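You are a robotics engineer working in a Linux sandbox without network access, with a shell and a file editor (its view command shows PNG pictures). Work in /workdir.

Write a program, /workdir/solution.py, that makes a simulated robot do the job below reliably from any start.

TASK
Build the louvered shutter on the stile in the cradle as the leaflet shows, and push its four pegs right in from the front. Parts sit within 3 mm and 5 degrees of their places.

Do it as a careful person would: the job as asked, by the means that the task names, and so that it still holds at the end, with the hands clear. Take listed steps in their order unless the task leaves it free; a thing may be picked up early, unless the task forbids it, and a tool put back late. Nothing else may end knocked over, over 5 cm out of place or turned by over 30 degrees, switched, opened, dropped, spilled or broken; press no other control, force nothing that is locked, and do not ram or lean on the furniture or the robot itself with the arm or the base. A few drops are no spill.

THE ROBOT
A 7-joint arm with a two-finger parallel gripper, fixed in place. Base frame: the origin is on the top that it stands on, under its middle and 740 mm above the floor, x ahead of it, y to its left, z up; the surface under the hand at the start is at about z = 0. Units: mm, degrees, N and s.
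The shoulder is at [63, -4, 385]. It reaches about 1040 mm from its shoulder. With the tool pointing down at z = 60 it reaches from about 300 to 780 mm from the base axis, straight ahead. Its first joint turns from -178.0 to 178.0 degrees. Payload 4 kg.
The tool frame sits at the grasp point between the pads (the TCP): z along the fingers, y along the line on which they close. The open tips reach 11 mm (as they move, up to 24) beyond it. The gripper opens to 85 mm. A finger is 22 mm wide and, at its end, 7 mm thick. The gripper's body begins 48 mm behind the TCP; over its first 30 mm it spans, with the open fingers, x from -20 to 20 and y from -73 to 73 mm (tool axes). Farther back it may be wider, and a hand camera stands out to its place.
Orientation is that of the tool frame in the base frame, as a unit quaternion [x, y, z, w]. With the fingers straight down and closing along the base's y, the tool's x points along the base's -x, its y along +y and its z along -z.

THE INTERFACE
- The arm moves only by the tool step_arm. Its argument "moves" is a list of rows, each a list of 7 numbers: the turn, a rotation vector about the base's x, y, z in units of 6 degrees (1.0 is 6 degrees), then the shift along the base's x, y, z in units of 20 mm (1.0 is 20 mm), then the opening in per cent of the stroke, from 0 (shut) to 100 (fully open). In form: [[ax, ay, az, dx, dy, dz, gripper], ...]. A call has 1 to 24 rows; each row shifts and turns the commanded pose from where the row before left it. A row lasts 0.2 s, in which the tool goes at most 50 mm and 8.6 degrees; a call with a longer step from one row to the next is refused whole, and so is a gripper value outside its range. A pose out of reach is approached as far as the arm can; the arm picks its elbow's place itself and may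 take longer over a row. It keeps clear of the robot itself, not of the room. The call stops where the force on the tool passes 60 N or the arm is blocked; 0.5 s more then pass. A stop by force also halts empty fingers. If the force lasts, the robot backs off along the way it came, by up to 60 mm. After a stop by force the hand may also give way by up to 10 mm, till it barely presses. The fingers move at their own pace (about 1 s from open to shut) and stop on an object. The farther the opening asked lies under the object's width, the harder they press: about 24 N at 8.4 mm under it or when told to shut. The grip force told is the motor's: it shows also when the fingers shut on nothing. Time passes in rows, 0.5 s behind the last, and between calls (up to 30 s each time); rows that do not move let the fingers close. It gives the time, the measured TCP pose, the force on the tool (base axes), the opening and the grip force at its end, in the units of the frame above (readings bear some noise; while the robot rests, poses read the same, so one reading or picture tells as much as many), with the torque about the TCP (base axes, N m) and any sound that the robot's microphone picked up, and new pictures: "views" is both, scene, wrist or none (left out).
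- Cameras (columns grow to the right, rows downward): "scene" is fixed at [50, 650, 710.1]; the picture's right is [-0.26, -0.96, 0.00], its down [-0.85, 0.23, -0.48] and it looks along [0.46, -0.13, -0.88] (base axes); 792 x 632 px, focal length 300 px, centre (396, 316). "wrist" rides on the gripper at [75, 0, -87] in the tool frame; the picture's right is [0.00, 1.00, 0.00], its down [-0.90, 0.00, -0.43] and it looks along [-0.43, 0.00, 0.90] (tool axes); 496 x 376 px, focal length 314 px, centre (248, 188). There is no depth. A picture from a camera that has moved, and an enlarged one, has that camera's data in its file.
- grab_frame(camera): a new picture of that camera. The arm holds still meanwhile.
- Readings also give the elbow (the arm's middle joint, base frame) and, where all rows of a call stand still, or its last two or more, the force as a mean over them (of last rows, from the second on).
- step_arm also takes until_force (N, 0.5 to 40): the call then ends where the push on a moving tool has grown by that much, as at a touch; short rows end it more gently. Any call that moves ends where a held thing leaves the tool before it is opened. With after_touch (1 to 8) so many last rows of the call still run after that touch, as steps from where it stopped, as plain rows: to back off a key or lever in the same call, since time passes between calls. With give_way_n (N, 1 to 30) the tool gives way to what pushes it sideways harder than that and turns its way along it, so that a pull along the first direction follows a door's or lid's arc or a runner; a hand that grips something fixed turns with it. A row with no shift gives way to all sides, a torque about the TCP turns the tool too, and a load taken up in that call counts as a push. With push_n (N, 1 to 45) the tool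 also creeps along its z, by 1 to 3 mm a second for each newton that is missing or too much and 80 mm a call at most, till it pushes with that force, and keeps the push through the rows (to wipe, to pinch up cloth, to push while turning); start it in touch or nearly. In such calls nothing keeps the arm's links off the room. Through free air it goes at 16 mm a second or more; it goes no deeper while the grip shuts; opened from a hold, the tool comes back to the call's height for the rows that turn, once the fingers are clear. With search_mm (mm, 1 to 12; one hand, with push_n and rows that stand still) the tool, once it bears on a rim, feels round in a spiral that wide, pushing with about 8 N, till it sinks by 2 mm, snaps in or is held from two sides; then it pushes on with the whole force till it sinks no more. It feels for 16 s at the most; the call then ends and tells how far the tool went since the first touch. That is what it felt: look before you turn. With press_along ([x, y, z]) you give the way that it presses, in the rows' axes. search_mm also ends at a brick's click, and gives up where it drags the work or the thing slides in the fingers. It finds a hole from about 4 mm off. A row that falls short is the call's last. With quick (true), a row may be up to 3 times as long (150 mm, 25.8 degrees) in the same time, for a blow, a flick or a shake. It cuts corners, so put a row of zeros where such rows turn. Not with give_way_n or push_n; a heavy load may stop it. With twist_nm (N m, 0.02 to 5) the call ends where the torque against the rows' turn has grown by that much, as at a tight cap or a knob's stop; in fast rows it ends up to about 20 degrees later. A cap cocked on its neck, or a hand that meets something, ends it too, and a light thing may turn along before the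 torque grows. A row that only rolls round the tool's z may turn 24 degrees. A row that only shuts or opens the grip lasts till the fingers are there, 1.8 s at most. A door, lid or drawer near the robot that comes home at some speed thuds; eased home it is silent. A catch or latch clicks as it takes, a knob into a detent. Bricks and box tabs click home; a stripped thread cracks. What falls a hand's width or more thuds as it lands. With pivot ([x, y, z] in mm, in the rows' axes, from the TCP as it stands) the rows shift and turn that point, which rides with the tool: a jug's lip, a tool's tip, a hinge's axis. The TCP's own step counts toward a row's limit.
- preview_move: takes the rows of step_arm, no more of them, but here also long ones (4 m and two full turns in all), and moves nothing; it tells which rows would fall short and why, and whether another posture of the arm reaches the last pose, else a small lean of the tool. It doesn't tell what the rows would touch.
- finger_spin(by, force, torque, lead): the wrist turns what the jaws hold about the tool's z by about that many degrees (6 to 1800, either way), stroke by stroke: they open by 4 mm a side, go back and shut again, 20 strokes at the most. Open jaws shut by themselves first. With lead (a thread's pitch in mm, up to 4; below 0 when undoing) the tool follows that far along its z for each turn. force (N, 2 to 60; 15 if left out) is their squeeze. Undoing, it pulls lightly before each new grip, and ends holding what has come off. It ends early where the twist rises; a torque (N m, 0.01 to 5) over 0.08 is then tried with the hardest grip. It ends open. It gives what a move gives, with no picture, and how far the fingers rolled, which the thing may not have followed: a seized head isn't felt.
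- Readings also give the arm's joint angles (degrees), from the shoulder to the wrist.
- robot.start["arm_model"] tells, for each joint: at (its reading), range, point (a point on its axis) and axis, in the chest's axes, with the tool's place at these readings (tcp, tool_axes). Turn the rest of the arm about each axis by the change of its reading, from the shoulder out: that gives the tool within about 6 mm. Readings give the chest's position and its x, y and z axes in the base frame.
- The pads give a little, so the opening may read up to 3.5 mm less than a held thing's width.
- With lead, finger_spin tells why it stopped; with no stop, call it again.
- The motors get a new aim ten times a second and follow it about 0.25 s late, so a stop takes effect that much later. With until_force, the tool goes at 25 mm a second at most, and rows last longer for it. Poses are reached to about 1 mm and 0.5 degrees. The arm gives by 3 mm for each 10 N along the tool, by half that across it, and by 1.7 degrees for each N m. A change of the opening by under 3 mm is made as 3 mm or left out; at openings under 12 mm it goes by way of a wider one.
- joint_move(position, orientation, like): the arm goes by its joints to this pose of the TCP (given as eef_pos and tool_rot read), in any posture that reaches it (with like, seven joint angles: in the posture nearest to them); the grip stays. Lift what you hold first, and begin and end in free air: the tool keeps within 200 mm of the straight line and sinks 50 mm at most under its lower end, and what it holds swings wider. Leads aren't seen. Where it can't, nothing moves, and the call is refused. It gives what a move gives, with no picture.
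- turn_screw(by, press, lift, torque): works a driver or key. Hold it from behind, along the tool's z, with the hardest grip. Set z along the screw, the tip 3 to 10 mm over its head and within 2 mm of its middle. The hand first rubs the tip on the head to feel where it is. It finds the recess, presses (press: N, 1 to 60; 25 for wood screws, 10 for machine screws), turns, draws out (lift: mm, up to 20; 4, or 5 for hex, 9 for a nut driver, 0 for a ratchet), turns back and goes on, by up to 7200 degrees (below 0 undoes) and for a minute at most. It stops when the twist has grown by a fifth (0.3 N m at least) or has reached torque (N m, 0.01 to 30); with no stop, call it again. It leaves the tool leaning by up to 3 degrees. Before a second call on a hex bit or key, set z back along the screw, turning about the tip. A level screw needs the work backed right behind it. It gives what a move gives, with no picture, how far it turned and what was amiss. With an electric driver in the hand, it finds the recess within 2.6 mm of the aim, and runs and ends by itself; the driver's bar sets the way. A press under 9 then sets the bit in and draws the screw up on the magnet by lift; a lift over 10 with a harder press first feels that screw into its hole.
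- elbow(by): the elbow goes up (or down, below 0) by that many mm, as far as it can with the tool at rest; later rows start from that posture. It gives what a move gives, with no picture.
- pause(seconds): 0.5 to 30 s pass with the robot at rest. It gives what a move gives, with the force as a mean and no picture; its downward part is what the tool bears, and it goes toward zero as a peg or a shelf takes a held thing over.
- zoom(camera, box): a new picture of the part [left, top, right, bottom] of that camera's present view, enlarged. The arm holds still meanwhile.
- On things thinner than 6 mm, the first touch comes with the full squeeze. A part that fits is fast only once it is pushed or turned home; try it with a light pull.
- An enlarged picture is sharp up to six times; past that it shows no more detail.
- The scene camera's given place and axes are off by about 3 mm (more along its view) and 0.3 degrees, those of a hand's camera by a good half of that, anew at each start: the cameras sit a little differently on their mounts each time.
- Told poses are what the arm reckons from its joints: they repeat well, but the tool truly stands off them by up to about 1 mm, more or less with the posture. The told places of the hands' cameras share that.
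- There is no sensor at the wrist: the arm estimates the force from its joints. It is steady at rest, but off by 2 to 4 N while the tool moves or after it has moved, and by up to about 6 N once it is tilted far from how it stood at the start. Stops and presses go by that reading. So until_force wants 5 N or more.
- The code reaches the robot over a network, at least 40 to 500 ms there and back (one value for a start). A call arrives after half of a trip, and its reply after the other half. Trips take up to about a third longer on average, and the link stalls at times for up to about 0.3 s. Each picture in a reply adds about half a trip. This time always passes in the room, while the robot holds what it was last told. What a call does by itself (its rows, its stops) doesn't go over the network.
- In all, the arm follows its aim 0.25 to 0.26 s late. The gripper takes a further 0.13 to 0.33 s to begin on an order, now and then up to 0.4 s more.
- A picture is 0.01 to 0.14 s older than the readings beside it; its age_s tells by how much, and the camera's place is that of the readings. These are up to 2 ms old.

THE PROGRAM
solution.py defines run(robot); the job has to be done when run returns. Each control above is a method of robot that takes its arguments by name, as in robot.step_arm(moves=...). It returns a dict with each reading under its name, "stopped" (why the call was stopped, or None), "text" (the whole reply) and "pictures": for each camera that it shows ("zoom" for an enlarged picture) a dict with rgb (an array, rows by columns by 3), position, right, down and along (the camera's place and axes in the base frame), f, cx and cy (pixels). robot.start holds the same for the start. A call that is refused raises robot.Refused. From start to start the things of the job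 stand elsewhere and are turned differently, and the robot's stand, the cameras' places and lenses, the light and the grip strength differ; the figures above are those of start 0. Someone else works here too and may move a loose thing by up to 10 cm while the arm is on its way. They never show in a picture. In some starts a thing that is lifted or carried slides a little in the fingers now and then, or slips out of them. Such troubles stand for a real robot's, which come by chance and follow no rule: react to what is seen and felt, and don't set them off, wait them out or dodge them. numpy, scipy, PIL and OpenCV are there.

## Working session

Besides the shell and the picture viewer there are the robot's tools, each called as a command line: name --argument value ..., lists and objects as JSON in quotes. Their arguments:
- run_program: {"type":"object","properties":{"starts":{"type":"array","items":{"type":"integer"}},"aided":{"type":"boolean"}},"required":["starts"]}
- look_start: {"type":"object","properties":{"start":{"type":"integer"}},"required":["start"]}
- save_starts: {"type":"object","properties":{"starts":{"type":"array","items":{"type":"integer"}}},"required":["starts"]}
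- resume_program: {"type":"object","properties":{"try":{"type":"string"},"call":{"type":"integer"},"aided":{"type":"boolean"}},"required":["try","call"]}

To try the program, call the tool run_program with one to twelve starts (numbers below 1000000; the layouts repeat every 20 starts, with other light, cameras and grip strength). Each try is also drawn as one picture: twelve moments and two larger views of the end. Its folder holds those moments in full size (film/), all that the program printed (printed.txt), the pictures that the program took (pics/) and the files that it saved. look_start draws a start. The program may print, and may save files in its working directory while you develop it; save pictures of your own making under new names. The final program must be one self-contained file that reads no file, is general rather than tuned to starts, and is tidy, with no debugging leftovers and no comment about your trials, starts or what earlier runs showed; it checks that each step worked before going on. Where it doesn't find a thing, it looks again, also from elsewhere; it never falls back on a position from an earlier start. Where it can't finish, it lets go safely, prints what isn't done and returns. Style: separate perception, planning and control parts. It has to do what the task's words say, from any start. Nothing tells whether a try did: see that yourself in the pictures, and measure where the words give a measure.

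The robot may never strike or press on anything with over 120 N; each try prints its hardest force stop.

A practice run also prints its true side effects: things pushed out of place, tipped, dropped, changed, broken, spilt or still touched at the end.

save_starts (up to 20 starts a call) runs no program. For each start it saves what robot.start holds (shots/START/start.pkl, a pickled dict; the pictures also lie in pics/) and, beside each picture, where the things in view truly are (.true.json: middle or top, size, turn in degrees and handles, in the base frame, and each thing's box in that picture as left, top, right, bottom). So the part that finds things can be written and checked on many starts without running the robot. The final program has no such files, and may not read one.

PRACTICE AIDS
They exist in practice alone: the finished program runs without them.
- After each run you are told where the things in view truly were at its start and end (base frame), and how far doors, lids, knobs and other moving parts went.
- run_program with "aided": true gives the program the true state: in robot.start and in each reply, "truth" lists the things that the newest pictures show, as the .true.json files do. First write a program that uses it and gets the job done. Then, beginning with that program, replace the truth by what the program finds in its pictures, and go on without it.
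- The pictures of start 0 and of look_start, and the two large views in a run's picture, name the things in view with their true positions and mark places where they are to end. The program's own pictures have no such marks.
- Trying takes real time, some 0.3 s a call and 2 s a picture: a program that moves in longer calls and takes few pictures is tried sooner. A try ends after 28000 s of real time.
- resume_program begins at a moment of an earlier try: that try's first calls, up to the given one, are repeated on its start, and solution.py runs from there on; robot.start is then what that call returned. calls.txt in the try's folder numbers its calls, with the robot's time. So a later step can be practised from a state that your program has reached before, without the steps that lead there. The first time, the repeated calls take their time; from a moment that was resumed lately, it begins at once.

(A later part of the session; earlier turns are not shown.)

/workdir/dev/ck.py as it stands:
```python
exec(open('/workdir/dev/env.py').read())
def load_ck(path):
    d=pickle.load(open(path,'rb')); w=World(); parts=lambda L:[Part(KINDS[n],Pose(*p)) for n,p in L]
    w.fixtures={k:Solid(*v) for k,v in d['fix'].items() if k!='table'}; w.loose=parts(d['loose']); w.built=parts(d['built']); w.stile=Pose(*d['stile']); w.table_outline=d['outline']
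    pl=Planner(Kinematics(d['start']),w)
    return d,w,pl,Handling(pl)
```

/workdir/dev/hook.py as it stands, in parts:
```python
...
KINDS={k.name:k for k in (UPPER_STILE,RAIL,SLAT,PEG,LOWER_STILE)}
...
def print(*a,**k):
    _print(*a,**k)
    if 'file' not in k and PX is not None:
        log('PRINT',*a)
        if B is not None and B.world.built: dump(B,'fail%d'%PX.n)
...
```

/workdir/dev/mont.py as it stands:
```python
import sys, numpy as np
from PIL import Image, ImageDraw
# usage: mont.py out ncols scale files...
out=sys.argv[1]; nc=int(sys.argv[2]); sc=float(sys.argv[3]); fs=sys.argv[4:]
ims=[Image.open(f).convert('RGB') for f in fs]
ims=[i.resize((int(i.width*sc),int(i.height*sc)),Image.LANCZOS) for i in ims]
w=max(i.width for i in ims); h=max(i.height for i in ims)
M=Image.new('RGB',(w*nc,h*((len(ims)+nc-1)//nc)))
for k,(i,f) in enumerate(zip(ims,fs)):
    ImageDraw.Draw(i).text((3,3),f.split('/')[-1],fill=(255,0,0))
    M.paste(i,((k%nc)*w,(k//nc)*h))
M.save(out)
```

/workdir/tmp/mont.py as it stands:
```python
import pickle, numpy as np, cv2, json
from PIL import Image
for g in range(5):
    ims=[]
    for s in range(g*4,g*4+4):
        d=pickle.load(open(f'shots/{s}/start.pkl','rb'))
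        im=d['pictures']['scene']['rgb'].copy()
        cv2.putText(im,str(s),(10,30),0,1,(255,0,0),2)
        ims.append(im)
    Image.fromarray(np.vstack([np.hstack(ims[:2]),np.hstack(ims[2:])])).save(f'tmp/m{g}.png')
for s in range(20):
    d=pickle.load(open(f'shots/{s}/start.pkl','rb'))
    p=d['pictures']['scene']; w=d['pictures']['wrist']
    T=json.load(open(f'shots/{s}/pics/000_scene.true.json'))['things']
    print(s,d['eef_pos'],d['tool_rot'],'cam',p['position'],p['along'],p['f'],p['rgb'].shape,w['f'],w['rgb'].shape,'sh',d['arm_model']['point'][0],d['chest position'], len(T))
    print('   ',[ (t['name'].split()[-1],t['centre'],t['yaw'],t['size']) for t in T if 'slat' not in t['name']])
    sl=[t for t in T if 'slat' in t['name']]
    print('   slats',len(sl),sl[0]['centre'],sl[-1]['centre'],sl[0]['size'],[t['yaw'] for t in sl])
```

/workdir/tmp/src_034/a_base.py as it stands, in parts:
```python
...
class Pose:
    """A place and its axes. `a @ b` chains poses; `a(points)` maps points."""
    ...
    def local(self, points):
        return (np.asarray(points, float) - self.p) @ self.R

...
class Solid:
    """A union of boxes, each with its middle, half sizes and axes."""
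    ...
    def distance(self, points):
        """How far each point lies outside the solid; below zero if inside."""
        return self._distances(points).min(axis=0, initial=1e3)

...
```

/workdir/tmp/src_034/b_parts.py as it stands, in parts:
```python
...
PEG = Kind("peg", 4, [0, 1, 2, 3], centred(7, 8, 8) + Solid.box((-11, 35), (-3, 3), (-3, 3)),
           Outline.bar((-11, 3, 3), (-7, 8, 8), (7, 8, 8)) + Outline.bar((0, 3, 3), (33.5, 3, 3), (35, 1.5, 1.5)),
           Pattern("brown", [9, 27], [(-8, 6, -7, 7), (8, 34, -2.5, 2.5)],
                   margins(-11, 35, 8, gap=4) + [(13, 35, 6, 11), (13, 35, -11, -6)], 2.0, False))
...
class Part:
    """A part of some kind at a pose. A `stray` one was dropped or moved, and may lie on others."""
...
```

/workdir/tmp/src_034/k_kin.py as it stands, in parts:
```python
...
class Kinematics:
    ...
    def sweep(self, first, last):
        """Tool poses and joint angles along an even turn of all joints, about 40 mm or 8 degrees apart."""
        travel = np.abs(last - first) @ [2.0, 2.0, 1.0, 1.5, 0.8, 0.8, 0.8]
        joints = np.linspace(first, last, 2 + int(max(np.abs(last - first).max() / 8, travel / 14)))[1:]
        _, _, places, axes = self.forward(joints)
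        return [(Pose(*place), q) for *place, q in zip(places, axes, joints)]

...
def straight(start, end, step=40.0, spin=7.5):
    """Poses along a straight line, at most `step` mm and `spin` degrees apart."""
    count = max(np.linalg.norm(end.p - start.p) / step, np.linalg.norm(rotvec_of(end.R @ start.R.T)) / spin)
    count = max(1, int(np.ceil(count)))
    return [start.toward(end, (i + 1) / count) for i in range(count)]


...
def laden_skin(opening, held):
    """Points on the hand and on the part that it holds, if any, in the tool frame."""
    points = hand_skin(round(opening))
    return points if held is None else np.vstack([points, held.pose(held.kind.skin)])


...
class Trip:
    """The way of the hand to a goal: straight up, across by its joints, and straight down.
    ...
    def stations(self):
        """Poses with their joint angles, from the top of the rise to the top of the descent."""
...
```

```bash
cd /workdir; cat > tmp/t50.py <<'E'
exec(open('/workdir/dev/ck.py').read())
import sys
d,w,pl,h=load_ck(sys.argv[1])
s,j,g,o=d['trip']; held=Part(KINDS[d['held'][0][0]],Pose(*d['held'][0][1]))
print('held',held.pose.p.round(1),held.pose.R.round(2))
t=Trip(pl,Pose(*s),j,Pose(*g),o,held); st=t.stations()
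np.set_printoptions(suppress=True,linewidth=200)
print('start',w.stile.local(Pose(*s).p).round(),j.round(),'goal',w.stile.local(Pose(*g).p).round(), 'rooms',t.rooms)
for p,q in st: print('station',w.stile.local(p.p).round(),q.round())
built=sum([p.solid for p in w.built[1:]],Solid())
for (_,a),(_,b) in zip(st,st[1:]):
    print('--')
    for pose,q in pl.kinematics.sweep(a,b)[::2]:
        c=pose@held.pose; sk=c(held.kind.skin)
        dist=built.distance(sk); i=dist.argmin()
        print(w.stile.local(pose.p).round(),'slat x',(w.stile.R.T@c.x).round(2),'low',w.stile.local(sk[sk[:,2].argmin()]).round(),'d',dist.min().round(1),'hand',built.distance(pose(laden_skin(o,None))).min().round(1))
print('descent')
for pose in straight(st[-1][0],Pose(*g)):
        c=pose@held.pose; sk=c(held.kind.skin)
        dist=built.distance(sk)
        print(w.stile.local(pose.p).round(),'low',w.stile.local(sk[sk[:,2].argmin()]).round(),'d',dist.min().round(1))
E
OMP_NUM_THREADS=1 python3 tmp/t50.py runs/036_start56/ck_fail455.pkl
```

```text
held [30.4  0.  75.9] [[ 0.42  0.    0.91]
 [ 0.   -1.    0.  ]
 [ 0.91  0.   -0.42]]
start [-495. -133.   52.] [-55.  81.   0.  57. -37.  99. 154.] goal [128. -29. 183.] rooms [np.float64(-6.400310310157693), np.float64(-11.022784810825613)]
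station [-495. -133.   99.] [-55.  75.   0.  60. -37. 100. 152.]
station [-200. -111.  186.] [ -7.  50.   0.  84. -20.  88.  77.]
station [128. -29. 234.] [ 49.  48.   0.  64.  -8.  92. -12.]
--
[-479. -138.  103.] slat x [ 1.   -0.08 -0.02] low [-326. -167.   92.] d 175.8 hand 276.4
[-447. -148.  112.] slat x [ 1.   -0.04 -0.06] low [-293. -168.   93.] d 155.8 hand 251.2
[-415. -153.  122.] slat x [ 0.99  0.   -0.11] low [-262. -166.   92.] d 137.7 hand 226.0
[-383. -156.  131.] slat x [ 0.98  0.05 -0.17] low [-232. -161.   92.] d 122.1 hand 201.2
[-351. -156.  140.] slat x [ 0.97  0.09 -0.23] low [-203. -152.   90.] d 109.9 hand 176.9
[-321. -153.  148.] slat x [ 0.95  0.14 -0.29] low [-177. -141.   88.] d 100.0 hand 153.9
[-291. -148.  157.] slat x [ 0.92  0.18 -0.36] low [-154. -127.   86.] d 87.9 hand 132.5
[-263. -140.  166.] slat x [ 0.87  0.22 -0.43] low [-133. -112.   84.] d 76.8 hand 111.2
[-237. -130.  174.] slat x [ 0.83  0.26 -0.5 ] low [-116.  -95.   82.] d 61.6 hand 92.8
[-212. -117.  182.] slat x [ 0.77  0.29 -0.57] low [-101.  -77.   80.] d 45.4 hand 79.4
--
[-183. -114.  188.] slat x [ 0.7   0.32 -0.64] low [-86. -69.  74.] d 38.4 hand 76.9
[-148. -118.  191.] slat x [ 0.61  0.33 -0.72] low [-65. -70.  67.] d 39.1 hand 80.8
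[-111. -118.  195.] slat x [ 0.52  0.33 -0.79] low [-44. -71.  62.] d 39.7 hand 83.3
[ -72. -115.  200.] slat x [ 0.43  0.32 -0.85] low [-21. -70.  59.] d 39.2 hand 82.4
[ -32. -107.  205.] slat x [ 0.33  0.28 -0.9 ] low [  4. -68.  59.] d 37.1 hand 77.8
[  8. -95. 211.] slat x [ 0.25  0.23 -0.94] low [ 34. -67.  60.] d 32.8 hand 72.7
[ 49. -78. 218.] slat x [ 0.17  0.17 -0.97] low [ 61. -60.  64.] d 25.6 hand 65.0
[ 89. -56. 226.] slat x [ 0.1   0.1  -0.99] low [ 90. -49.  70.] d 23.3 hand 60.2
[128. -29. 234.] slat x [ 0.04  0.03 -1.  ] low [116. -29.  79.] d 4.0 hand 43.1
descent
[128. -29. 209.] low [116. -29.  53.] d 4.0
[128. -29. 183.] low [116. -29.  27.] d 4.0
```

```bash
cd /workdir; sed -n '1,/^class Planner/p' src/k_kin.py
```

```text
# =============================================================================
# Planning
# =============================================================================


class Setback(Exception):
    """A step did not work or cannot be planned."""


class Kinematics:
    """The arm as a ball shoulder, an elbow and a ball wrist."""

    SWIVELS = np.arange(-75.0, 76.0, 7.5)
    LIMIT_MARGIN = np.array([5.0, 5.0, 10.0, 3.0, 10.0, 4.0, 8.0])

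    def __init__(self, start):
        model = start["arm_model"]
        points = np.array(model["point"]) + start["chest position"]
        tcp = np.array(model["tcp"]) + start["chest position"]
        self.shoulder = np.array([points[0, 0], points[0, 1], points[1, 2]])
        self.upper_arm = np.linalg.norm(points[3] - points[1])
        self.forearm = np.linalg.norm(points[5] - points[3])
        self.hand = np.linalg.norm(tcp - points[5])
        self.limits = np.array(model["range"])

    def outward(self, point):
        """The level direction from the shoulder to a point."""
        return unit((point - self.shoulder) * [1, 1, 0])

    def forward(self, joints):
        """Elbows, wrists, TCPs and tool axes for rows of joint angles."""
        q = np.atleast_2d(joints) * [1, 1, -1, 1, -1, 1, -1]
        upper = Rotation.from_euler("ZYZ", q[:, :3], degrees=True)
        fore = upper * Rotation.from_euler("Y", q[:, 3:4], degrees=True)
        tool = fore * Rotation.from_euler("ZYZ", q[:, 4:] + [0, 0, 180], degrees=True)
        elbow = self.shoulder + self.upper_arm * upper.apply(EZ)
        wrist = elbow + self.forearm * fore.apply(EZ)
        return elbow, wrist, wrist + self.hand * tool.apply(EZ), tool.as_matrix()

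    def solutions(self, pose):
        """Joint angles that reach the pose, limits aside: for each swivel of the elbow, two wrists."""
        reach = pose.p - self.hand * pose.z - self.shoulder
        span = np.linalg.norm(reach)
        bend = (span ** 2 - self.upper_arm ** 2 - self.forearm ** 2) / (2 * self.upper_arm * self.forearm)
        if not -1 < bend < 1 or np.hypot(*reach[:2]) < 100:
            return np.empty((0, 7))
        line = reach / span
        rise = unit(EZ - line * line[2])
        out = np.outer(cos(self.SWIVELS), rise) + np.outer(sin(self.SWIVELS), np.cross(line, rise))
        along = (self.upper_arm ** 2 - self.forearm ** 2 + span ** 2) / (2 * span)
        elbow = along * line + np.sqrt(self.upper_arm ** 2 - along ** 2) * out
        upper, fore = unit(elbow), unit(reach - elbow)
        hinge = unit(np.cross(upper, fore))
        shoulder_axes = np.stack([np.cross(hinge, upper), hinge, upper], axis=2)
        fore_axes = np.stack([np.cross(hinge, fore), hinge, fore], axis=2)
        wrist_axes = fore_axes.transpose(0, 2, 1) @ pose.R @ np.diag([-1.0, -1.0, 1.0])
        shoulder = min(self._ball_angles(shoulder_axes), key=lambda q: np.abs(q[:, 2]).min())
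        elbow_angle = np.full((len(upper), 1), np.degrees(np.arccos(bend)))
        joints = np.vstack([np.hstack([shoulder, elbow_angle, wrist]) for wrist in self._ball_angles(wrist_axes)])
        return (joints * [1, 1, -1, 1, -1, 1, -1] + 180) % 360 - 180

    def posture(self, pose, near=None):
        """The easiest joint angles that reach the pose well inside the limits, and their cost.

        With `near`, the way from those angles counts as well. Out of reach gives (None, inf).
        """
        joints = self.solutions(pose)
        if not len(joints) or joints[0, 3] < 14:
            return None, np.inf
        room = np.minimum(joints - self.limits[:, 0], self.limits[:, 1] - joints) - self.LIMIT_MARGIN
        cost = (np.abs(np.tile(self.SWIVELS, 2)) / 25 + np.abs(joints[:, 4]) / 150 + np.abs(joints[:, 6]) / 360
                + 1.5 * ramp(joints[:, 5], 25, 0) + ramp(joints[:, 3], 40, 14) ** 2
                + (ramp(room, 12, 0) ** 2).sum(axis=1))
        if near is not None:
            cost += np.abs(joints - near)[:, 3:].sum(axis=1) / 400
        cost[room.min(axis=1) < 0] = np.inf
        best = cost.argmin()
        return (joints[best] if np.isfinite(cost[best]) else None), cost[best]

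    def nearest(self, pose, near):
        """The joint angles for the pose that are nearest to those given, or None."""
        joints = self.solutions(pose)
        if not len(joints):
            return None
        gap = np.abs(joints - near) @ [0.2, 1, 0.2, 1, 1, 1, 1] + np.abs(np.tile(self.SWIVELS, 2))
        gap[np.minimum(joints - self.limits[:, 0], self.limits[:, 1] - joints).min(axis=1) < 2] = np.inf
        return joints[gap.argmin()] if np.isfinite(gap.min()) else None

    def sweep(self, first, last):
        """Tool poses and joint angles along an even turn of all joints, about 40 mm or 8 degrees apart."""
        travel = np.abs(last - first) @ [2.0, 2.0, 1.0, 1.5, 0.8, 0.8, 0.8]
        joints = np.linspace(first, last, 2 + int(max(np.abs(last - first).max() / 8, travel / 14)))[1:]
        _, _, places, axes = self.forward(joints)
        return [(Pose(*place), q) for *place, q in zip(places, axes, joints)]

    @staticmethod
    def _ball_angles(axes):
        """Both sets of z-y-z angles for each of these rotation matrices."""
        first = np.arctan2(axes[:, 1, 2], axes[:, 0, 2])
        second = np.arccos(np.clip(axes[:, 2, 2], -1, 1))
        third = np.arctan2(axes[:, 2, 1], -axes[:, 2, 0])
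        angles = np.degrees(np.column_stack([first, second, third]))
        flipped = (angles * [1, -1, 1] + [360, 180, 360]) % 360 - 180
        return angles, flipped


def straight(start, end, step=40.0, spin=7.5):
    """Poses along a straight line, at most `step` mm and `spin` degrees apart."""
    count = max(np.linalg.norm(end.p - start.p) / step, np.linalg.norm(rotvec_of(end.R @ start.R.T)) / spin)
    count = max(1, int(np.ceil(count)))
    return [start.toward(end, (i + 1) / count) for i in range(count)]


def leaning(out, lean):
    """Tool axes that point `lean` degrees from straight down toward `out`, the camera on that side."""
    z_axis, x_axis = sin(lean) * out - cos(lean) * EZ, cos(lean) * out + sin(lean) * EZ
    return np.column_stack([x_axis, np.cross(z_axis, x_axis), z_axis])


def laden_skin(opening, held):
    """Points on the hand and on the part that it holds, if any, in the tool frame."""
    points = hand_skin(round(opening))
    return points if held is None else np.vstack([points, held.pose(held.kind.skin)])


class World:
    """What is known to stand where: fixtures by name, loose parts, and parts that are built in."""

    def __init__(self):
        self.fixtures = {}
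        self.loose, self.built = [], []
        self.last_seen = {}
        self.stile = None
        self.table_outline = None

    def solid(self, *without):
        parts = [part.solid for part in self.loose + self.built if part not in without]
        return sum(parts + list(self.fixtures.values()), TABLE)

    def lose(self, part):
        """Notes that a part is no longer known to be where it was."""
        self.loose, self.built = ([other for other in parts if other is not part] for parts in (self.loose, self.built))
        self.last_seen[part.kind] = part.pose.p * [1, 1, 0]

    def all_of(self, kind):
        return [part for part in self.loose if part.kind is kind]

    @property
    def stage(self):
        """The upper stile while it lies on the table, where slats are laid across it to be gripped anew."""
        return next(iter(self.all_of(UPPER_STILE)), None)

    def built_of(self, kind):
        return [part for part in self.built if part.kind is kind]

    def peg_in(self, stile, mortise):
        """The peg that was put in this hole, or None."""
        seat = peg_seat(stile, mortise)
        return next((peg for peg in self.built_of(PEG) if np.linalg.norm(peg.pose.p - seat.p) < 50), None)

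    def missing(self, kind, held):
        """How many parts of this kind are neither built in, nor held, nor known to lie somewhere."""
        return kind.count - [part.kind for part in self.loose + self.built + [held] if part].count(kind)

    def lookalikes(self, kind):
        """The known solids that could be taken for a part of this kind, or hide it."""
        cradle = Solid() if kind is PEG else self.fixtures["cradle"] + self.built[0].solid
        return sum([part.solid for part in self.loose + self.built[1:]], STAND + self.fixtures["leaflet"] + cradle)

    def mark_table(self):
        """Takes the area between the things that stand on the table as safe to lay parts on."""
        things = sum([part.solid for part in self.loose], self.fixtures["cradle"] + STAND)
        self.table_outline = ConvexHull(things.corners().reshape(-1, 3)[:, :2]).equations

    def overhang(self, points):
        """How far each point lies outside that area; below zero if inside."""
        return (points[..., :2] @ self.table_outline[:, :2].T + self.table_outline[:, 2]).max(axis=-1)


class Planner:
```

```bash
cd /workdir; R=runs/036_start56; python3 - <<'E'
exec(open('/workdir/dev/ck.py').read())
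for n in ('rail1','slat8','slat9','slat10','upperstile','peg1','peg3','fail629','peg4'):
    d,w,pl,h=load_ck('/workdir/runs/036_start56/ck_%s.pkl'%n)
    print(n,[(p.pose.p.round().tolist(),p.pose.x.round(2).tolist()) for p in w.loose if p.kind is PEG])
print(w.table_outline.round(2))
E
python3 dev/mont.py tmp/m.png 3 1.0 $R/pics/702_wrist.png $R/pics/704_wrist.png $R/pics/741_wrist.png $R/pics/743_wrist.png $R/pics/745_wrist.png $R/pics/752_wrist.png
```

```text
rail1 [([205.0, 734.0, 8.0], [-0.93, 0.36, 0.0]), ([325.0, 651.0, 8.0], [-0.82, -0.58, 0.0]), ([367.0, 491.0, 8.0], [-0.93, 0.37, 0.0]), ([299.0, 484.0, 8.0], [-0.1, 0.99, 0.0])]
slat8 [([205.0, 734.0, 8.0], [-0.93, 0.36, 0.0]), ([325.0, 651.0, 8.0], [-0.82, -0.58, 0.0]), ([367.0, 491.0, 8.0], [-0.93, 0.37, 0.0]), ([299.0, 484.0, 8.0], [-0.1, 0.99, 0.0])]
slat9 [([205.0, 734.0, 8.0], [-0.93, 0.36, 0.0]), ([325.0, 651.0, 8.0], [-0.82, -0.58, 0.0]), ([367.0, 491.0, 8.0], [-0.93, 0.37, 0.0]), ([299.0, 484.0, 8.0], [-0.1, 0.99, 0.0])]
slat10 [([205.0, 734.0, 8.0], [-0.93, 0.36, 0.0]), ([325.0, 651.0, 8.0], [-0.82, -0.58, 0.0]), ([367.0, 491.0, 8.0], [-0.93, 0.37, 0.0]), ([299.0, 484.0, 8.0], [-0.1, 0.99, 0.0])]
upperstile [([205.0, 734.0, 8.0], [-0.93, 0.36, 0.0]), ([325.0, 651.0, 8.0], [-0.82, -0.58, 0.0]), ([367.0, 491.0, 8.0], [-0.93, 0.37, 0.0]), ([299.0, 484.0, 8.0], [-0.1, 0.99, 0.0])]
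peg1 [([205.0, 734.0, 8.0], [-0.93, 0.36, 0.0]), ([325.0, 651.0, 8.0], [-0.82, -0.58, 0.0]), ([367.0, 491.0, 8.0], [-0.93, 0.37, 0.0]), ([299.0, 484.0, 8.0], [-0.1, 0.99, 0.0])]
peg3 [([205.0, 734.0, 8.0], [-0.93, 0.36, 0.0]), ([299.0, 484.0, 8.0], [-0.1, 0.99, 0.0])]
fail629 [([205.0, 734.0, 8.0], [-0.93, 0.36, 0.0])]
peg4 [([205.0, 734.0, 8.0], [-0.93, 0.36, 0.0])]
[[  -0.95   -0.32 -126.49]
 [  -0.08   -1.   -136.62]
 [  -0.9     0.43 -162.35]
 [   1.     -0.03 -538.72]
 [   1.     -0.04 -536.86]
 [   0.96   -0.29 -527.79]
 [   0.99   -0.14 -537.43]
 [  -1.      0.   -100.  ]
 [  -0.99    0.11 -110.43]
 [   1.      0.05 -578.13]
 [   0.71    0.7  -859.51]
 [  -0.04    1.   -742.88]
 [   0.47    0.88 -858.12]
 [   0.18    0.98 -814.77]]
```

View /workdir/tmp/m.png

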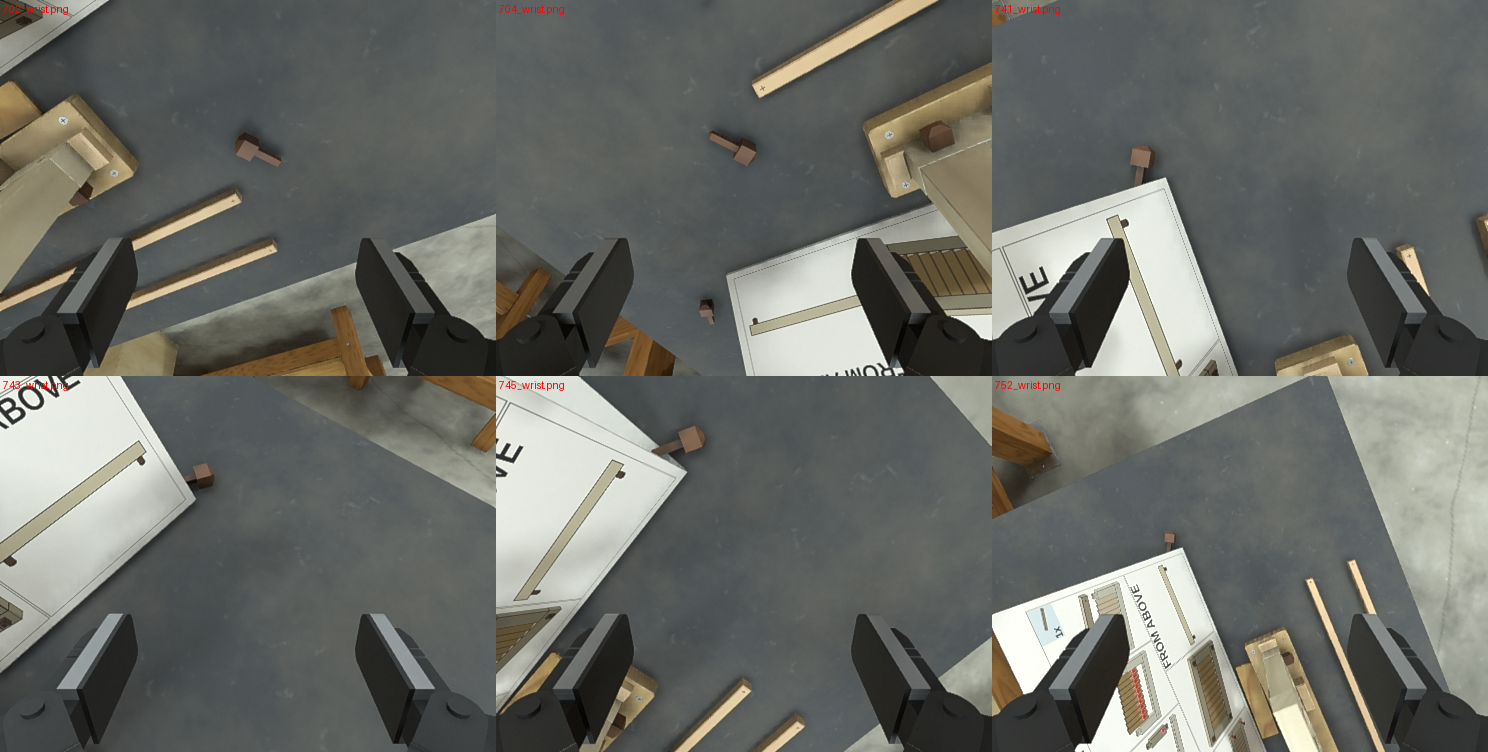

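```bash
cd /workdir; cat src/l_grips.py
```

```text
class Grip:
    """A way to hold a part, as the tool's pose in the part's frame.

    The fingers close across the part, `along` its x, with their tips a `gap` above its underside.
    The tool leans from straight down toward that x, and the camera is on that side unless
    `flipped`. A `skew` turns all this about the vertical, and the part follows as the fingers
    close. They come in wider than the part by the `slack`. The part lies with that `side` up.
    """

    def __init__(self, kind, along, lean, gap, flipped=False, skew=0.0, slack=14.0, cost=0.0, side=0):
        _, half_width, half_height = kind.half[[0, 2, 1]] if side % 2 else kind.half
        self.width, self.height, self.side, self.cost = 2 * half_width, 2 * half_height, side, cost
        self.opening = self.width / cos(skew) + 22 * abs(sin(skew)) + slack
        axes = leaning(EX, lean) * ([-1, -1, 1] if flipped else 1)
        pads = np.array([along, 0, gap - half_height + 11 * (cos(lean) + abs(sin(lean)))])
        closed = Pose(pads - (tip_reach(self.width) - 11) * axes[:, 2], axes)
        self.closed, self.pose = quarter_turns(side) @ closed, quarter_turns(side) @ closed.turned(skew * EZ, pads)


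BOTH = (False, True)
RELEASE_SLACK = 5.0
COMB_OFFSET = UPPER_STILE.half[1] + SLAT.half[1] * sin(SLOT_ANGLE) + SLAT.half[2] * cos(SLOT_ANGLE)


def lengthwise_peg_grip(aside, lean, flipped):
    """A peg taken between the back of its head and its tip."""
    grip = Grip(Kind("peg", 4, [0], centred(8, 23, 8), Outline(), None), aside, lean, 2.0, flipped, slack=12,
                cost=0.8 + abs(lean) / 40 + abs(aside) / 10)
    grip.pose = grip.closed = Pose(12 * EX, turn(90 * EZ)) @ grip.pose
    return grip


def rolled_slat_grip(along, gap, slack, roll, flipped):
    """A slat that lies with one long edge raised, taken with the fingers upright."""
    grip = Grip(SLAT, along, 0, gap, flipped, slack=slack, cost=3 + (gap - slack) / 10)
    grip.pose = grip.closed = Pose(axes=turn(roll * EX)) @ grip.pose
    return grip


# Grips by which a part is only carried to a better place.
CARRYING_GRIPS = {
    RAIL: [Grip(RAIL, along, lean, 4.0, skew=skew, cost=abs(skew) / 10 + abs(along) / 80 + abs(lean) / 60)
           for along, lean in ((0, 0), (0, -25), (0, 25), (-20, 45), (-45, 62)) for skew in (0, 14, -14, 28, -28)],
    SLAT: [Grip(SLAT, along, lean, gap, flipped, slack=8, cost=(gap + 5) / 8 + abs(along) / 200 + abs(lean) / 20)
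           for along in (-33, -43, -53, -63) for lean in (0, 20, -20) for gap in (-5, 1.3) for flipped in BOTH],
    PEG: [Grip(PEG, along, lean, 2.0, flipped, slack=12, cost=abs(lean) / 40 + abs(along) / 10)
          for along in (0, 6, 11, -6) for lean in (0, 15, -15, 30, -30) for flipped in BOTH]
    + [lengthwise_peg_grip(aside, lean, flipped)
       for aside in (0, 5, -5) for lean in (0, 15, -15, 30, -30) for flipped in BOTH],
    UPPER_STILE: [Grip(UPPER_STILE, 0, lean, 8.0, skew=skew, cost=abs(skew) / 10)
                  for lean in (0, 28, -28, 45) for skew in (0, 20, -20)],
}

AWKWARD_GRIPS = {
    RAIL: [Grip(RAIL, along, lean, gap, flipped, cost=1 + gap / 20 + abs(lean) / 60)
           for along in (0, -35) for lean in (0, 25, -25, 50, -50) for gap in (4, 14) for flipped in BOTH],
    SLAT: [Grip(SLAT, along, lean, gap, flipped, slack=8, cost=1 + (gap + 5) / 16 + abs(lean) / 60)
           for along in (0, -20, -40, -60) for lean in (0, 25, -25, 50, -50) for gap in (-3, 1.3) for flipped in BOTH]
    + [rolled_slat_grip(along, gap, slack, roll, flipped) for along in range(-60, 1, 15)
       for gap, slack in ((-5, 8), (-2.5, 8), (-2.5, 3.6)) for roll in (14, -14) for flipped in BOTH]
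    + [Grip(SLAT, along, 0, 1.8, slack=3.6, cost=2) for along in range(-60, 1, 15)],
    PEG: [Grip(PEG, along, lean, gap, flipped, slack=8, cost=1 + gap / 10 + abs(lean) / 40)
          for along in (0, 8, -8) for lean in (0, 25, -25, 45, -45) for gap in (2, 8) for flipped in BOTH],
    UPPER_STILE: [Grip(UPPER_STILE, along, lean, 20.0, flipped, cost=1 + abs(along) / 20)
                  for along in (0, -20) for lean in (0, 28, -28, 50, -50) for flipped in BOTH],
}

# The few of all these that tell whether a place on the table is a good one.
PLAIN_GRIPS = {RAIL: CARRYING_GRIPS[RAIL][:15:5], UPPER_STILE: CARRYING_GRIPS[UPPER_STILE][::3],
               SLAT: CARRYING_GRIPS[SLAT][26:36:4] + AWKWARD_GRIPS[SLAT][-5::2],
               PEG: CARRYING_GRIPS[PEG][:6:2] + CARRYING_GRIPS[PEG][40:46:2]}

# Shallow grips by which a part that lies on the wrong side is tipped onto the next.
TURNING_GRIPS = {
    kind: [Grip(kind, 0, lean, 2 * kind.half[2 - side % 2] - 10, side=side, cost=abs(lean) / 30)
           for side in (1, 2, 3) for lean in (0, 25, -25, 45, -45)] for kind in CARRYING_GRIPS}

# Grips by which a part can be put in its seat, with the camera looking at its leading end.
RAIL_GRIPS = [Grip(RAIL, along, lean, 4.0, cost=abs(lean - 55) / 40)
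              for along, lean in ((-35, 55), (-10, 45), (-35, 65), (5, 35))]
SLAT_GRIPS = [Grip(SLAT, along, 65, gap, slack=12, cost=cost)
              for along, gap, cost in ((-53, -6.6, 0), (-69, -6.6, 1.5), (-69, -9.6, 1.6), (-70, -12.6, 1.7))]
STILE_GRIPS = [Grip(UPPER_STILE, 0, lean, 12.0, cost=abs(lean) / 40) for lean in (0, 15, -15, 28, -28)]
PEG_GRIPS = [Grip(PEG, 5.5 - 11 * (cos(lean) + sin(lean)), lean, 2.0, True, slack=12, cost=lean / 60)
             for lean in (10, 20, 25, 30)]


def standing(stile, x, height, facing):
    """The pose of a part that stands on the stile, x down, with its upper face toward a bearing."""
    return stile @ Pose([x, 0, height], axes_from(heading(facing), heading(facing + 90)))


def rail_seats(stile, mortise):
    return [standing(stile, MORTISE_X[mortise], 18 + RAIL.half[0], facing) for facing in (-90, 90)]


def slat_seat(stile, slot):
    return standing(stile, SLOT_X[slot], 18 - SLOT_DEPTH + SLAT.half[0], SLOT_ANGLE - 90)


def stile_seats(stile):
    seat = stile.shifted((36 + 2 * RAIL.half[0]) * EZ)
    return [seat, seat.reversed()]


PEG_HOLES = list(itertools.product((LOWER_STILE, UPPER_STILE), range(2)))


def peg_seat(stile, mortise):
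    """A peg's pose when it is right in a hole of this stile."""
    height = (PEG_HOLE_DEPTH - 18) * (1 if stile.kind is UPPER_STILE else -1)
    return stile.pose @ Pose([MORTISE_X[mortise], -15 - PEG.half[0], height], turn(90 * EZ))


class Pick:
    """A part, the stance of it that a grip refers to, and that grip.

    At `hover` the hand waits and looks, above anything that may lie on the table.
    """

    def __init__(self, part, stance, grip, cost):
        self.part, self.stance, self.grip, self.cost = part, stance, grip, cost
        self.tool = stance @ grip.pose
        lowest = self.tool(hand_skin(round(grip.opening)))[:, 2].min()
        up = EZ - self.tool.y * self.tool.y[2]
        self.hover = self.tool.shifted(max(35.0, 52.0 - lowest) * up / max(up[2], 0.3))


class Handling:
    """Chooses parts, grips, and places to lay a part down so as to grip it anew."""

    LEAST_ROOM = 0.7

    def __init__(self, planner):
        self.planner, self.world, self.kinematics = planner, planner.world, planner.kinematics
        self.failures = []

    def penalty(self, tool):
        """The added cost of a tool pose at which taking or touching a part has failed before."""
        marks = 25 * np.eye(3)
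        count = sum(np.abs(failure(marks) - tool(marks)).max() < 8 for failure in self.failures)
        return count ** 2 if count < 3 else np.inf

    def pick(self, part, stance, grip, obstacles):
        """The pick with its cost, which is infinite if it can't be made."""
        pick = Pick(part, stance, grip, np.inf)
        if pick.tool.z[2] > -0.2 or abs(pick.tool.y[2]) > 0.7:
            return pick
        joints, cost = self.kinematics.posture(pick.tool)
        if joints is None or self.planner.link_clearance(joints, obstacles) < 15:
            return pick
        room = min(self.planner.hand_clearance(pick.tool, gap, obstacles) for gap in (grip.opening, grip.width))
        if room > self.LEAST_ROOM:
            pick.cost = (max(cost, self.planner.cost(pick.hover, grip.opening, obstacles, 5.0))
                         + grip.cost + 1 / room + self.penalty(pick.tool))
        return pick

    def picks(self, parts, grips, without=()):
        """All ways to take one of these parts by one of these grips, easiest first."""
        picks = []
        for part in parts:
            obstacles = self.world.solid(part, *without)
            picks += [self.pick(part, stance, grip, obstacles) for stance in part.stances() for grip in grips]
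        return sorted((pick for pick in picks if np.isfinite(pick.cost)), key=lambda pick: pick.cost)

    def way_out(self, pick, held):
        """The tool's poses for lifting a gripped part, which is first drawn out from under the stand's plate."""
        obstacles, low = self.world.solid(pick.part), pick.tool.shifted(10 * EZ)
        points, width = pick.tool(held.pose(held.kind.skin)), pick.grip.width
        for length, angle in itertools.product(range(0, 141, 10), range(0, 360, 15)):
            shift = length * heading(angle)
            if UNDER_STAND.distance(points * [1, 1, 0] + shift).min() > 18 and (not length or all(
                    np.isfinite(self.planner.cost(low.shifted(share * shift), width, obstacles, 1.0, held=held))
                    for share in (0.25, 0.5, 0.75, 1))):
                return [low, low.shifted(shift)][:length] + [pick.hover.shifted(10 * EZ + shift)]
        return [pick.hover.shifted(10 * EZ)]

    def seat_cost(self, tool, opening, stops):
        """How awkward the tool's pose at a seat is, or the worst of its `stops(tool)` on the way there."""
        obstacles = self.world.solid()
        return max(self.planner.cost(pose, opening, obstacles, 2.0) for pose in (tool, *stops(tool)))

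    def usable(self, grips, seats, stops):
        """Those grips by which a part can be put in one of its seats, easiest first."""
        costs = [grip.cost + min(self.seat_cost(seat @ grip.pose, grip.opening, stops) for seat in seats)
                 for grip in grips]
        if not np.isfinite(min(costs)):
            raise Setback("its place is out of reach")
        return [grips[i] for i in np.argsort(costs) if costs[i] < min(costs) + 1.5]

    def rail_sightings(self, tool):
        """Where the tool goes, from its pose at the upper stile's seat, for a look at each rail's top."""
        stile, sightings = self.world.stile, []
        tool = tool.shifted(42 * EZ - 50 * stile.y)
        lens = tool @ LENS
        seen = lens.p + lens.z * (stile_seats(stile)[0].p[2] - lens.p[2]) / lens.z[2]
        for x in MORTISE_X:
            way = (x - stile.local(seen)[0]) * stile.x
            tools = [tool.shifted(way - less * unit(way)) for less in (0, 20, 40, 60)]
            costs = [self.kinematics.posture(pose)[1] + 0.2 * index for index, pose in enumerate(tools)]
            sightings.append(tools[np.argmin(costs)])
        return sightings

    def comb_slide(self):
        """The shift along the shutter that keeps the upper stile's end off the robot while it combs from behind."""
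        stile = self.world.stile
        points = stile(UPPER_STILE.skin + 45 * EY) - self.kinematics.shoulder
        return max((shift * stile.x for shift in (0, 20, -20, 42, -42)),
                   key=lambda shift: min(100, np.linalg.norm((points + shift)[:, :2], axis=1).min()))

    def slat_release(self, stile, slot, grip_pose):
        """Where to let go of a slat, as deep and upright as the rails and its neighbours allow, and the cost."""
        seat = slat_seat(stile, slot)
        firm, yielding = (sum([part.solid for part in self.world.built if (part.kind is SLAT) == soft], Solid())
                          for soft in BOTH)
        choices = []
        for short, tilt in ((0, 0), (3, 0), (3, 1.5), (3, -1.5), (5, 2.5), (5, -2.5)):
            pose = seat.shifted(short * EZ).turned(tilt * seat.z, seat((SLAT.half[0] - 9) * EX))
            room, give = (self.planner.hand_clearance(pose @ grip_pose, SLAT.width + RELEASE_SLACK, solid)
                          for solid in (firm, yielding))
            choices.append((0.3 * (short + abs(tilt)) + 1.5 * max(0, 3 - room) + 0.5 * max(0, 2 - give), pose))
        return min(choices, key=lambda choice: choice[0])

    def slat_grip(self, slot):
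        return min(SLAT_GRIPS, key=lambda grip: grip.cost + self.slat_release(self.world.stile, slot, grip.pose)[0])

    def peg_release(self, seat, grip_pose):
        """How far short of its seat a peg has to be let go, so that the hand keeps off the shutter."""
        shorts, obstacles = (0, 3, 6, 9, 12), self.world.solid()
        rooms = [self.planner.hand_clearance(seat.shifted(-short * seat.x) @ grip_pose, 21, obstacles) for short in shorts]
        return next((short for short, room in zip(shorts, rooms) if room > 1), shorts[-1])

    def _easiest(self, tools, opening, margin, without):
        obstacles = self.world.solid(*without)
        costs = [self.planner.cost(tool, opening, obstacles, margin) for tool in tools]
        if not np.isfinite(min(costs)):
            raise Setback("the peg is out of reach")
        return tools[np.argmin(costs)]

    def poke(self, seat):
        """The shut hand's pose when the edge of its fingertips touches the back of a seated peg."""
        edge = Pose([11, 0, -tip_reach(0)])
        tools = [seat @ Pose([PEG.half[0] - PEG_HEAD, 0, 0], grip.pose.R) @ edge for grip in PEG_GRIPS]
        return self._easiest(tools, 0, -1.0, ())

    def pinch(self, stile, mortise):
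        """The hand's pose for pinching an upper peg and its stile together."""
        spot = stile.pose @ Pose([MORTISE_X[mortise], -PEG_HEAD / 2, 0])
        tools = [side @ Grip(UPPER_STILE, 0, lean, 6.0).pose
                 for side in (spot, spot.reversed()) for lean in (0, 15, -15, 28, -28, 38, -38, 48, -48)]
        return self._easiest(tools, 85, 2.0, ())

    def _is_covered(self, part):
        lifted = part.solid.at(Pose(4 * EZ))
        return any(lifted.distance(other.pose(other.kind.skin)).min() < -0.5
                   for other in self.world.loose if other.stray and other.pose.p[2] > part.pose.p[2])

    def next_parts(self, kind):
        """Groups of the uncovered parts of a kind: each stray by itself, then the others from the stage's end."""
        stage, parts = self.world.stage, self.world.all_of(kind)
        parts = [part for part in parts if not self._is_covered(part)] or parts
        parts.sort(key=lambda part: np.linalg.norm(part.pose.p - stage.pose.p) if stage else 0)
        strays = sorted((part for part in parts if part.stray), key=lambda part: -part.pose.p[2])
        return list(filter(None, [[part] for part in strays] + [[part for part in parts if not part.stray]]))

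    def rests(self, part):
        """Poses in which the part could be laid down: slats across the stage, others on the table."""
        stage = self.world.stage
        if part.kind is not SLAT or stage is None:
            return self.table_rests(part)
        top = stage.pose @ quarter_turns(stage.side) @ Pose(stage.kind.half[2 - stage.side % 2] * EZ)
        return [top @ Pose([x, 0, SLAT.half[2]], turn(angle * EZ))
                for x in (0, 50, -50, 100, -100, 150, -150) for angle in (90, -90)]

    def table_rests(self, part):
        obstacles = self.world.solid(part) + UNDER_STAND.grown(25)
        spots = np.array([self.kinematics.shoulder * [1, 1, 0] + reach * heading(angle)
                          for reach in range(330, 721, 30) for angle in range(-90, 130, 4)])
        spots = spots[obstacles.distance(spots + 15 * EZ) > 14.9]
        footprint = np.unique(part.kind.solid.grown(4).skin(12.0) * [1, 1, 0], axis=0)
        rests = []
        for spot in sorted(spots, key=lambda spot: np.linalg.norm(spot - part.pose.p)):
            nearby = obstacles.near(spot, 250)
            for angle in range(0, 360, 30):
                rest = Pose(spot, turn((bearing(self.kinematics.outward(spot)) + angle) * EZ))
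                if (self.world.overhang(rest(footprint)).max() < max(0, part.kind.length / 2 - 110)
                        and nearby.distance(rest(footprint) + 8 * EZ).min() > 7.9):
                    rests.append(rest.shifted(part.kind.half[2] * EZ))
        return rests[:400:1 + len(rests[:400]) // 100]

    def best_rest(self, part, firsts, grips):
        """Of the first picks, the best to lay the part where one of the grips can take it, and that place."""
        obstacles = self.world.solid(part)
        onward = [min((self.pick(part, rest, grip, obstacles) for grip in grips), key=lambda pick: pick.cost)
                  for rest in self.rests(part)]
        onward = sorted((pick for pick in onward if np.isfinite(pick.cost)), key=lambda pick: pick.cost)[:8]
        choices = [(first.cost + second.cost + self.pick(part, rest, first.grip, obstacles).cost / 2, first, rest)
                   for first in firsts for second in onward for rest in Part(part.kind, second.stance).stances()]
        cost, first, rest = min(choices, key=lambda choice: choice[0], default=(np.inf, None, None))
        return (first, rest) if np.isfinite(cost) else None

    def transfer(self, parts, grips):
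        """A pick and a place to lay the part from which it can be taken by one of the grips, or None."""
        kind = parts[0].kind
        for choice, ways in ((parts[:3], CARRYING_GRIPS), (parts[3:], CARRYING_GRIPS), (parts, AWKWARD_GRIPS)):
            picks = sorted(self.picks(choice, ways[kind]), key=lambda pick: pick.cost + 0.5 * parts.index(pick.part))
            for part in dict.fromkeys(pick.part for pick in picks):
                plan = self.best_rest(part, [pick for pick in picks if pick.part is part][:6], grips)
                if plan:
                    return plan
        return None

    def way_to_take(self, groups, grips, limit):
        """The next pick from the groups of parts, and the place to lay the part if it has to be gripped anew.

        A pick by one of the grips that costs more than the limit is the last choice.
        """
        for parts in groups:
            picks = self.picks(parts, grips)
            plan = None if picks and picks[0].cost <= limit else self.transfer(parts, grips)
            if plan or picks:
                return plan or (picks[0], None)
        return None, None

    @staticmethod
    def _past_balance(kind, grip):
        """The pose of a part on its edge, as far past its balance as keeps the hand off the table."""
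        balance, skin = np.degrees(np.arctan2(grip.width, grip.height)), hand_skin(round(grip.width + RELEASE_SLACK))
        for beyond in (11, 8, 5, 3):
            tilt = (balance + beyond) * (1 if grip.side == 1 else -1)
            tilted = on_table(kind, Pose(axes=turn(tilt * EX)) @ quarter_turns(-grip.side))
            if (tilted @ grip.closed)(skin)[:, 2].min() > 2:
                break
        return tilted

    def turn_over(self, part):
        """A pick, a pose from which the part tips onto its next side, and the shift that lets it; or None."""
        picks = self.picks([part], TURNING_GRIPS[part.kind])[:4] if part.side else []
        obstacles, choices = self.world.solid(part), []
        for pick, rest in itertools.product(picks, self.table_rests(part) if picks else []):
            tilted = Pose(rest.p * [1, 1, 0], rest.R) @ self._past_balance(part.kind, pick.grip)
            tool = tilted @ pick.grip.closed
            away = -52 * np.sign(rest.y @ tool.z) * rest.y
            cost = max(self.planner.cost(tool.shifted(shift), pick.grip.width + RELEASE_SLACK, obstacles, 1.0)
                       for shift in (0 * EZ, 50 * EZ, away))
            choices.append((pick.cost + cost + np.linalg.norm(rest.p - part.pose.p) / 300, pick, tilted, away))
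        cost, *plan = min(choices, key=lambda choice: choice[0], default=[np.inf])
        return plan if np.isfinite(cost) else None

    def _touches(self, part, obstacles):
        """Poses in which the shut fingertips can press on top of a part, with their costs, easiest first."""
        tips = np.array([[x, y, tip_reach(0)] for x in (-11, 11) for y in (-7, 7)])
        across, choices = np.cross(EZ, unit(part.pose.x * [1, 1, 0])), []
        for aside in (0, 0.5, -0.5):
            spot = part.pose.p + aside * part.kind.half[1] * across
            spot[2] = part.solid.top_under(spot[None], 300.0)[0]
            for yaw, lean, roll in itertools.product(range(-75, 76, 15), (0, 15, 28, 45, 62), (0, 90, -90)):
                axes = leaning(turn(yaw * EZ) @ self.kinematics.outward(spot), lean) @ turn(roll * EZ)
                heights = tips @ axes[2]
                tool = Pose(spot - axes @ tips[heights < heights.min() + 1].mean(axis=0), axes)
                if spot[2] > 1 and (lean < 30 or not roll) and (lean or not roll):
                    cost = max(self.planner.cost(tool.shifted(lift * EZ), 0, obstacles, 1.5) for lift in (0, 50))
                    choices.append((cost + lean / 40 + abs(roll) / 200 + 2 * abs(aside) + self.penalty(tool), tool))
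        return sorted((choice for choice in choices if np.isfinite(choice[0])), key=lambda choice: choice[0])

    def _free_shifts(self, part, obstacles):
        """Level shifts that slide a part into nothing, shortest first."""
        points = part.pose(part.kind.skin)
        footprint = np.unique(points.round() * [1, 1, 0], axis=0) + (max(0, points[:, 2].min()) + 3) * EZ
        nearby, shifts = obstacles.near(part.pose.p, 550), []
        touching, brink = np.sum(nearby.distance(footprint) < 0), max(30, self.world.overhang(footprint).max() + 4)
        for way in (self.world.stile.R @ heading(angle) for angle in range(0, 360, 15)):
            for length in (5, 10, 16, 24, 34, 46, 60, 80, 100, 125, 150, 180, 210, 240, 270, 300):
                overlap = np.sum(nearby.distance(footprint + length * way) < 0)
                if overlap > 1.5 * touching + 2 or self.world.overhang(footprint + length * way).max() > brink:
                    break
                shifts += [] if overlap else [length * way]
        return sorted(shifts, key=np.linalg.norm)

    def drag(self, part):
        """A pose of the fingertips on a part, and a shift that takes it to where it can be gripped, or None."""
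        kind, obstacles = part.kind, self.world.solid(part)
        level = on_table(kind, Pose(part.pose.p, turn(bearing(part.pose.x) * EZ)) @ quarter_turns(-part.side))
        grips = TURNING_GRIPS[kind] if part.side else PLAIN_GRIPS[kind]
        touches, least, plan = self._touches(part, obstacles)[:40], np.inf, None
        for shift in self._free_shifts(part, obstacles) if touches else ():
            effort = np.linalg.norm(shift) / 150
            if effort + 1 > least:
                break
            moved = level.shifted(shift) if part.side else settled(kind, level.shifted(shift), obstacles)
            picks = self.picks([Part(kind, moved)], grips, [part])
            path = [*np.linspace(shift, 0 * shift, 5)[:-1], shift + 50 * EZ]
            for _, tool in touches if picks and picks[0].cost + effort < least else ():
                if all(np.isfinite(self.planner.cost(tool.shifted(step), 0, obstacles, 1.5)) for step in path):
                    least, plan = picks[0].cost + effort, (tool, shift)
                    break
        return plan
```

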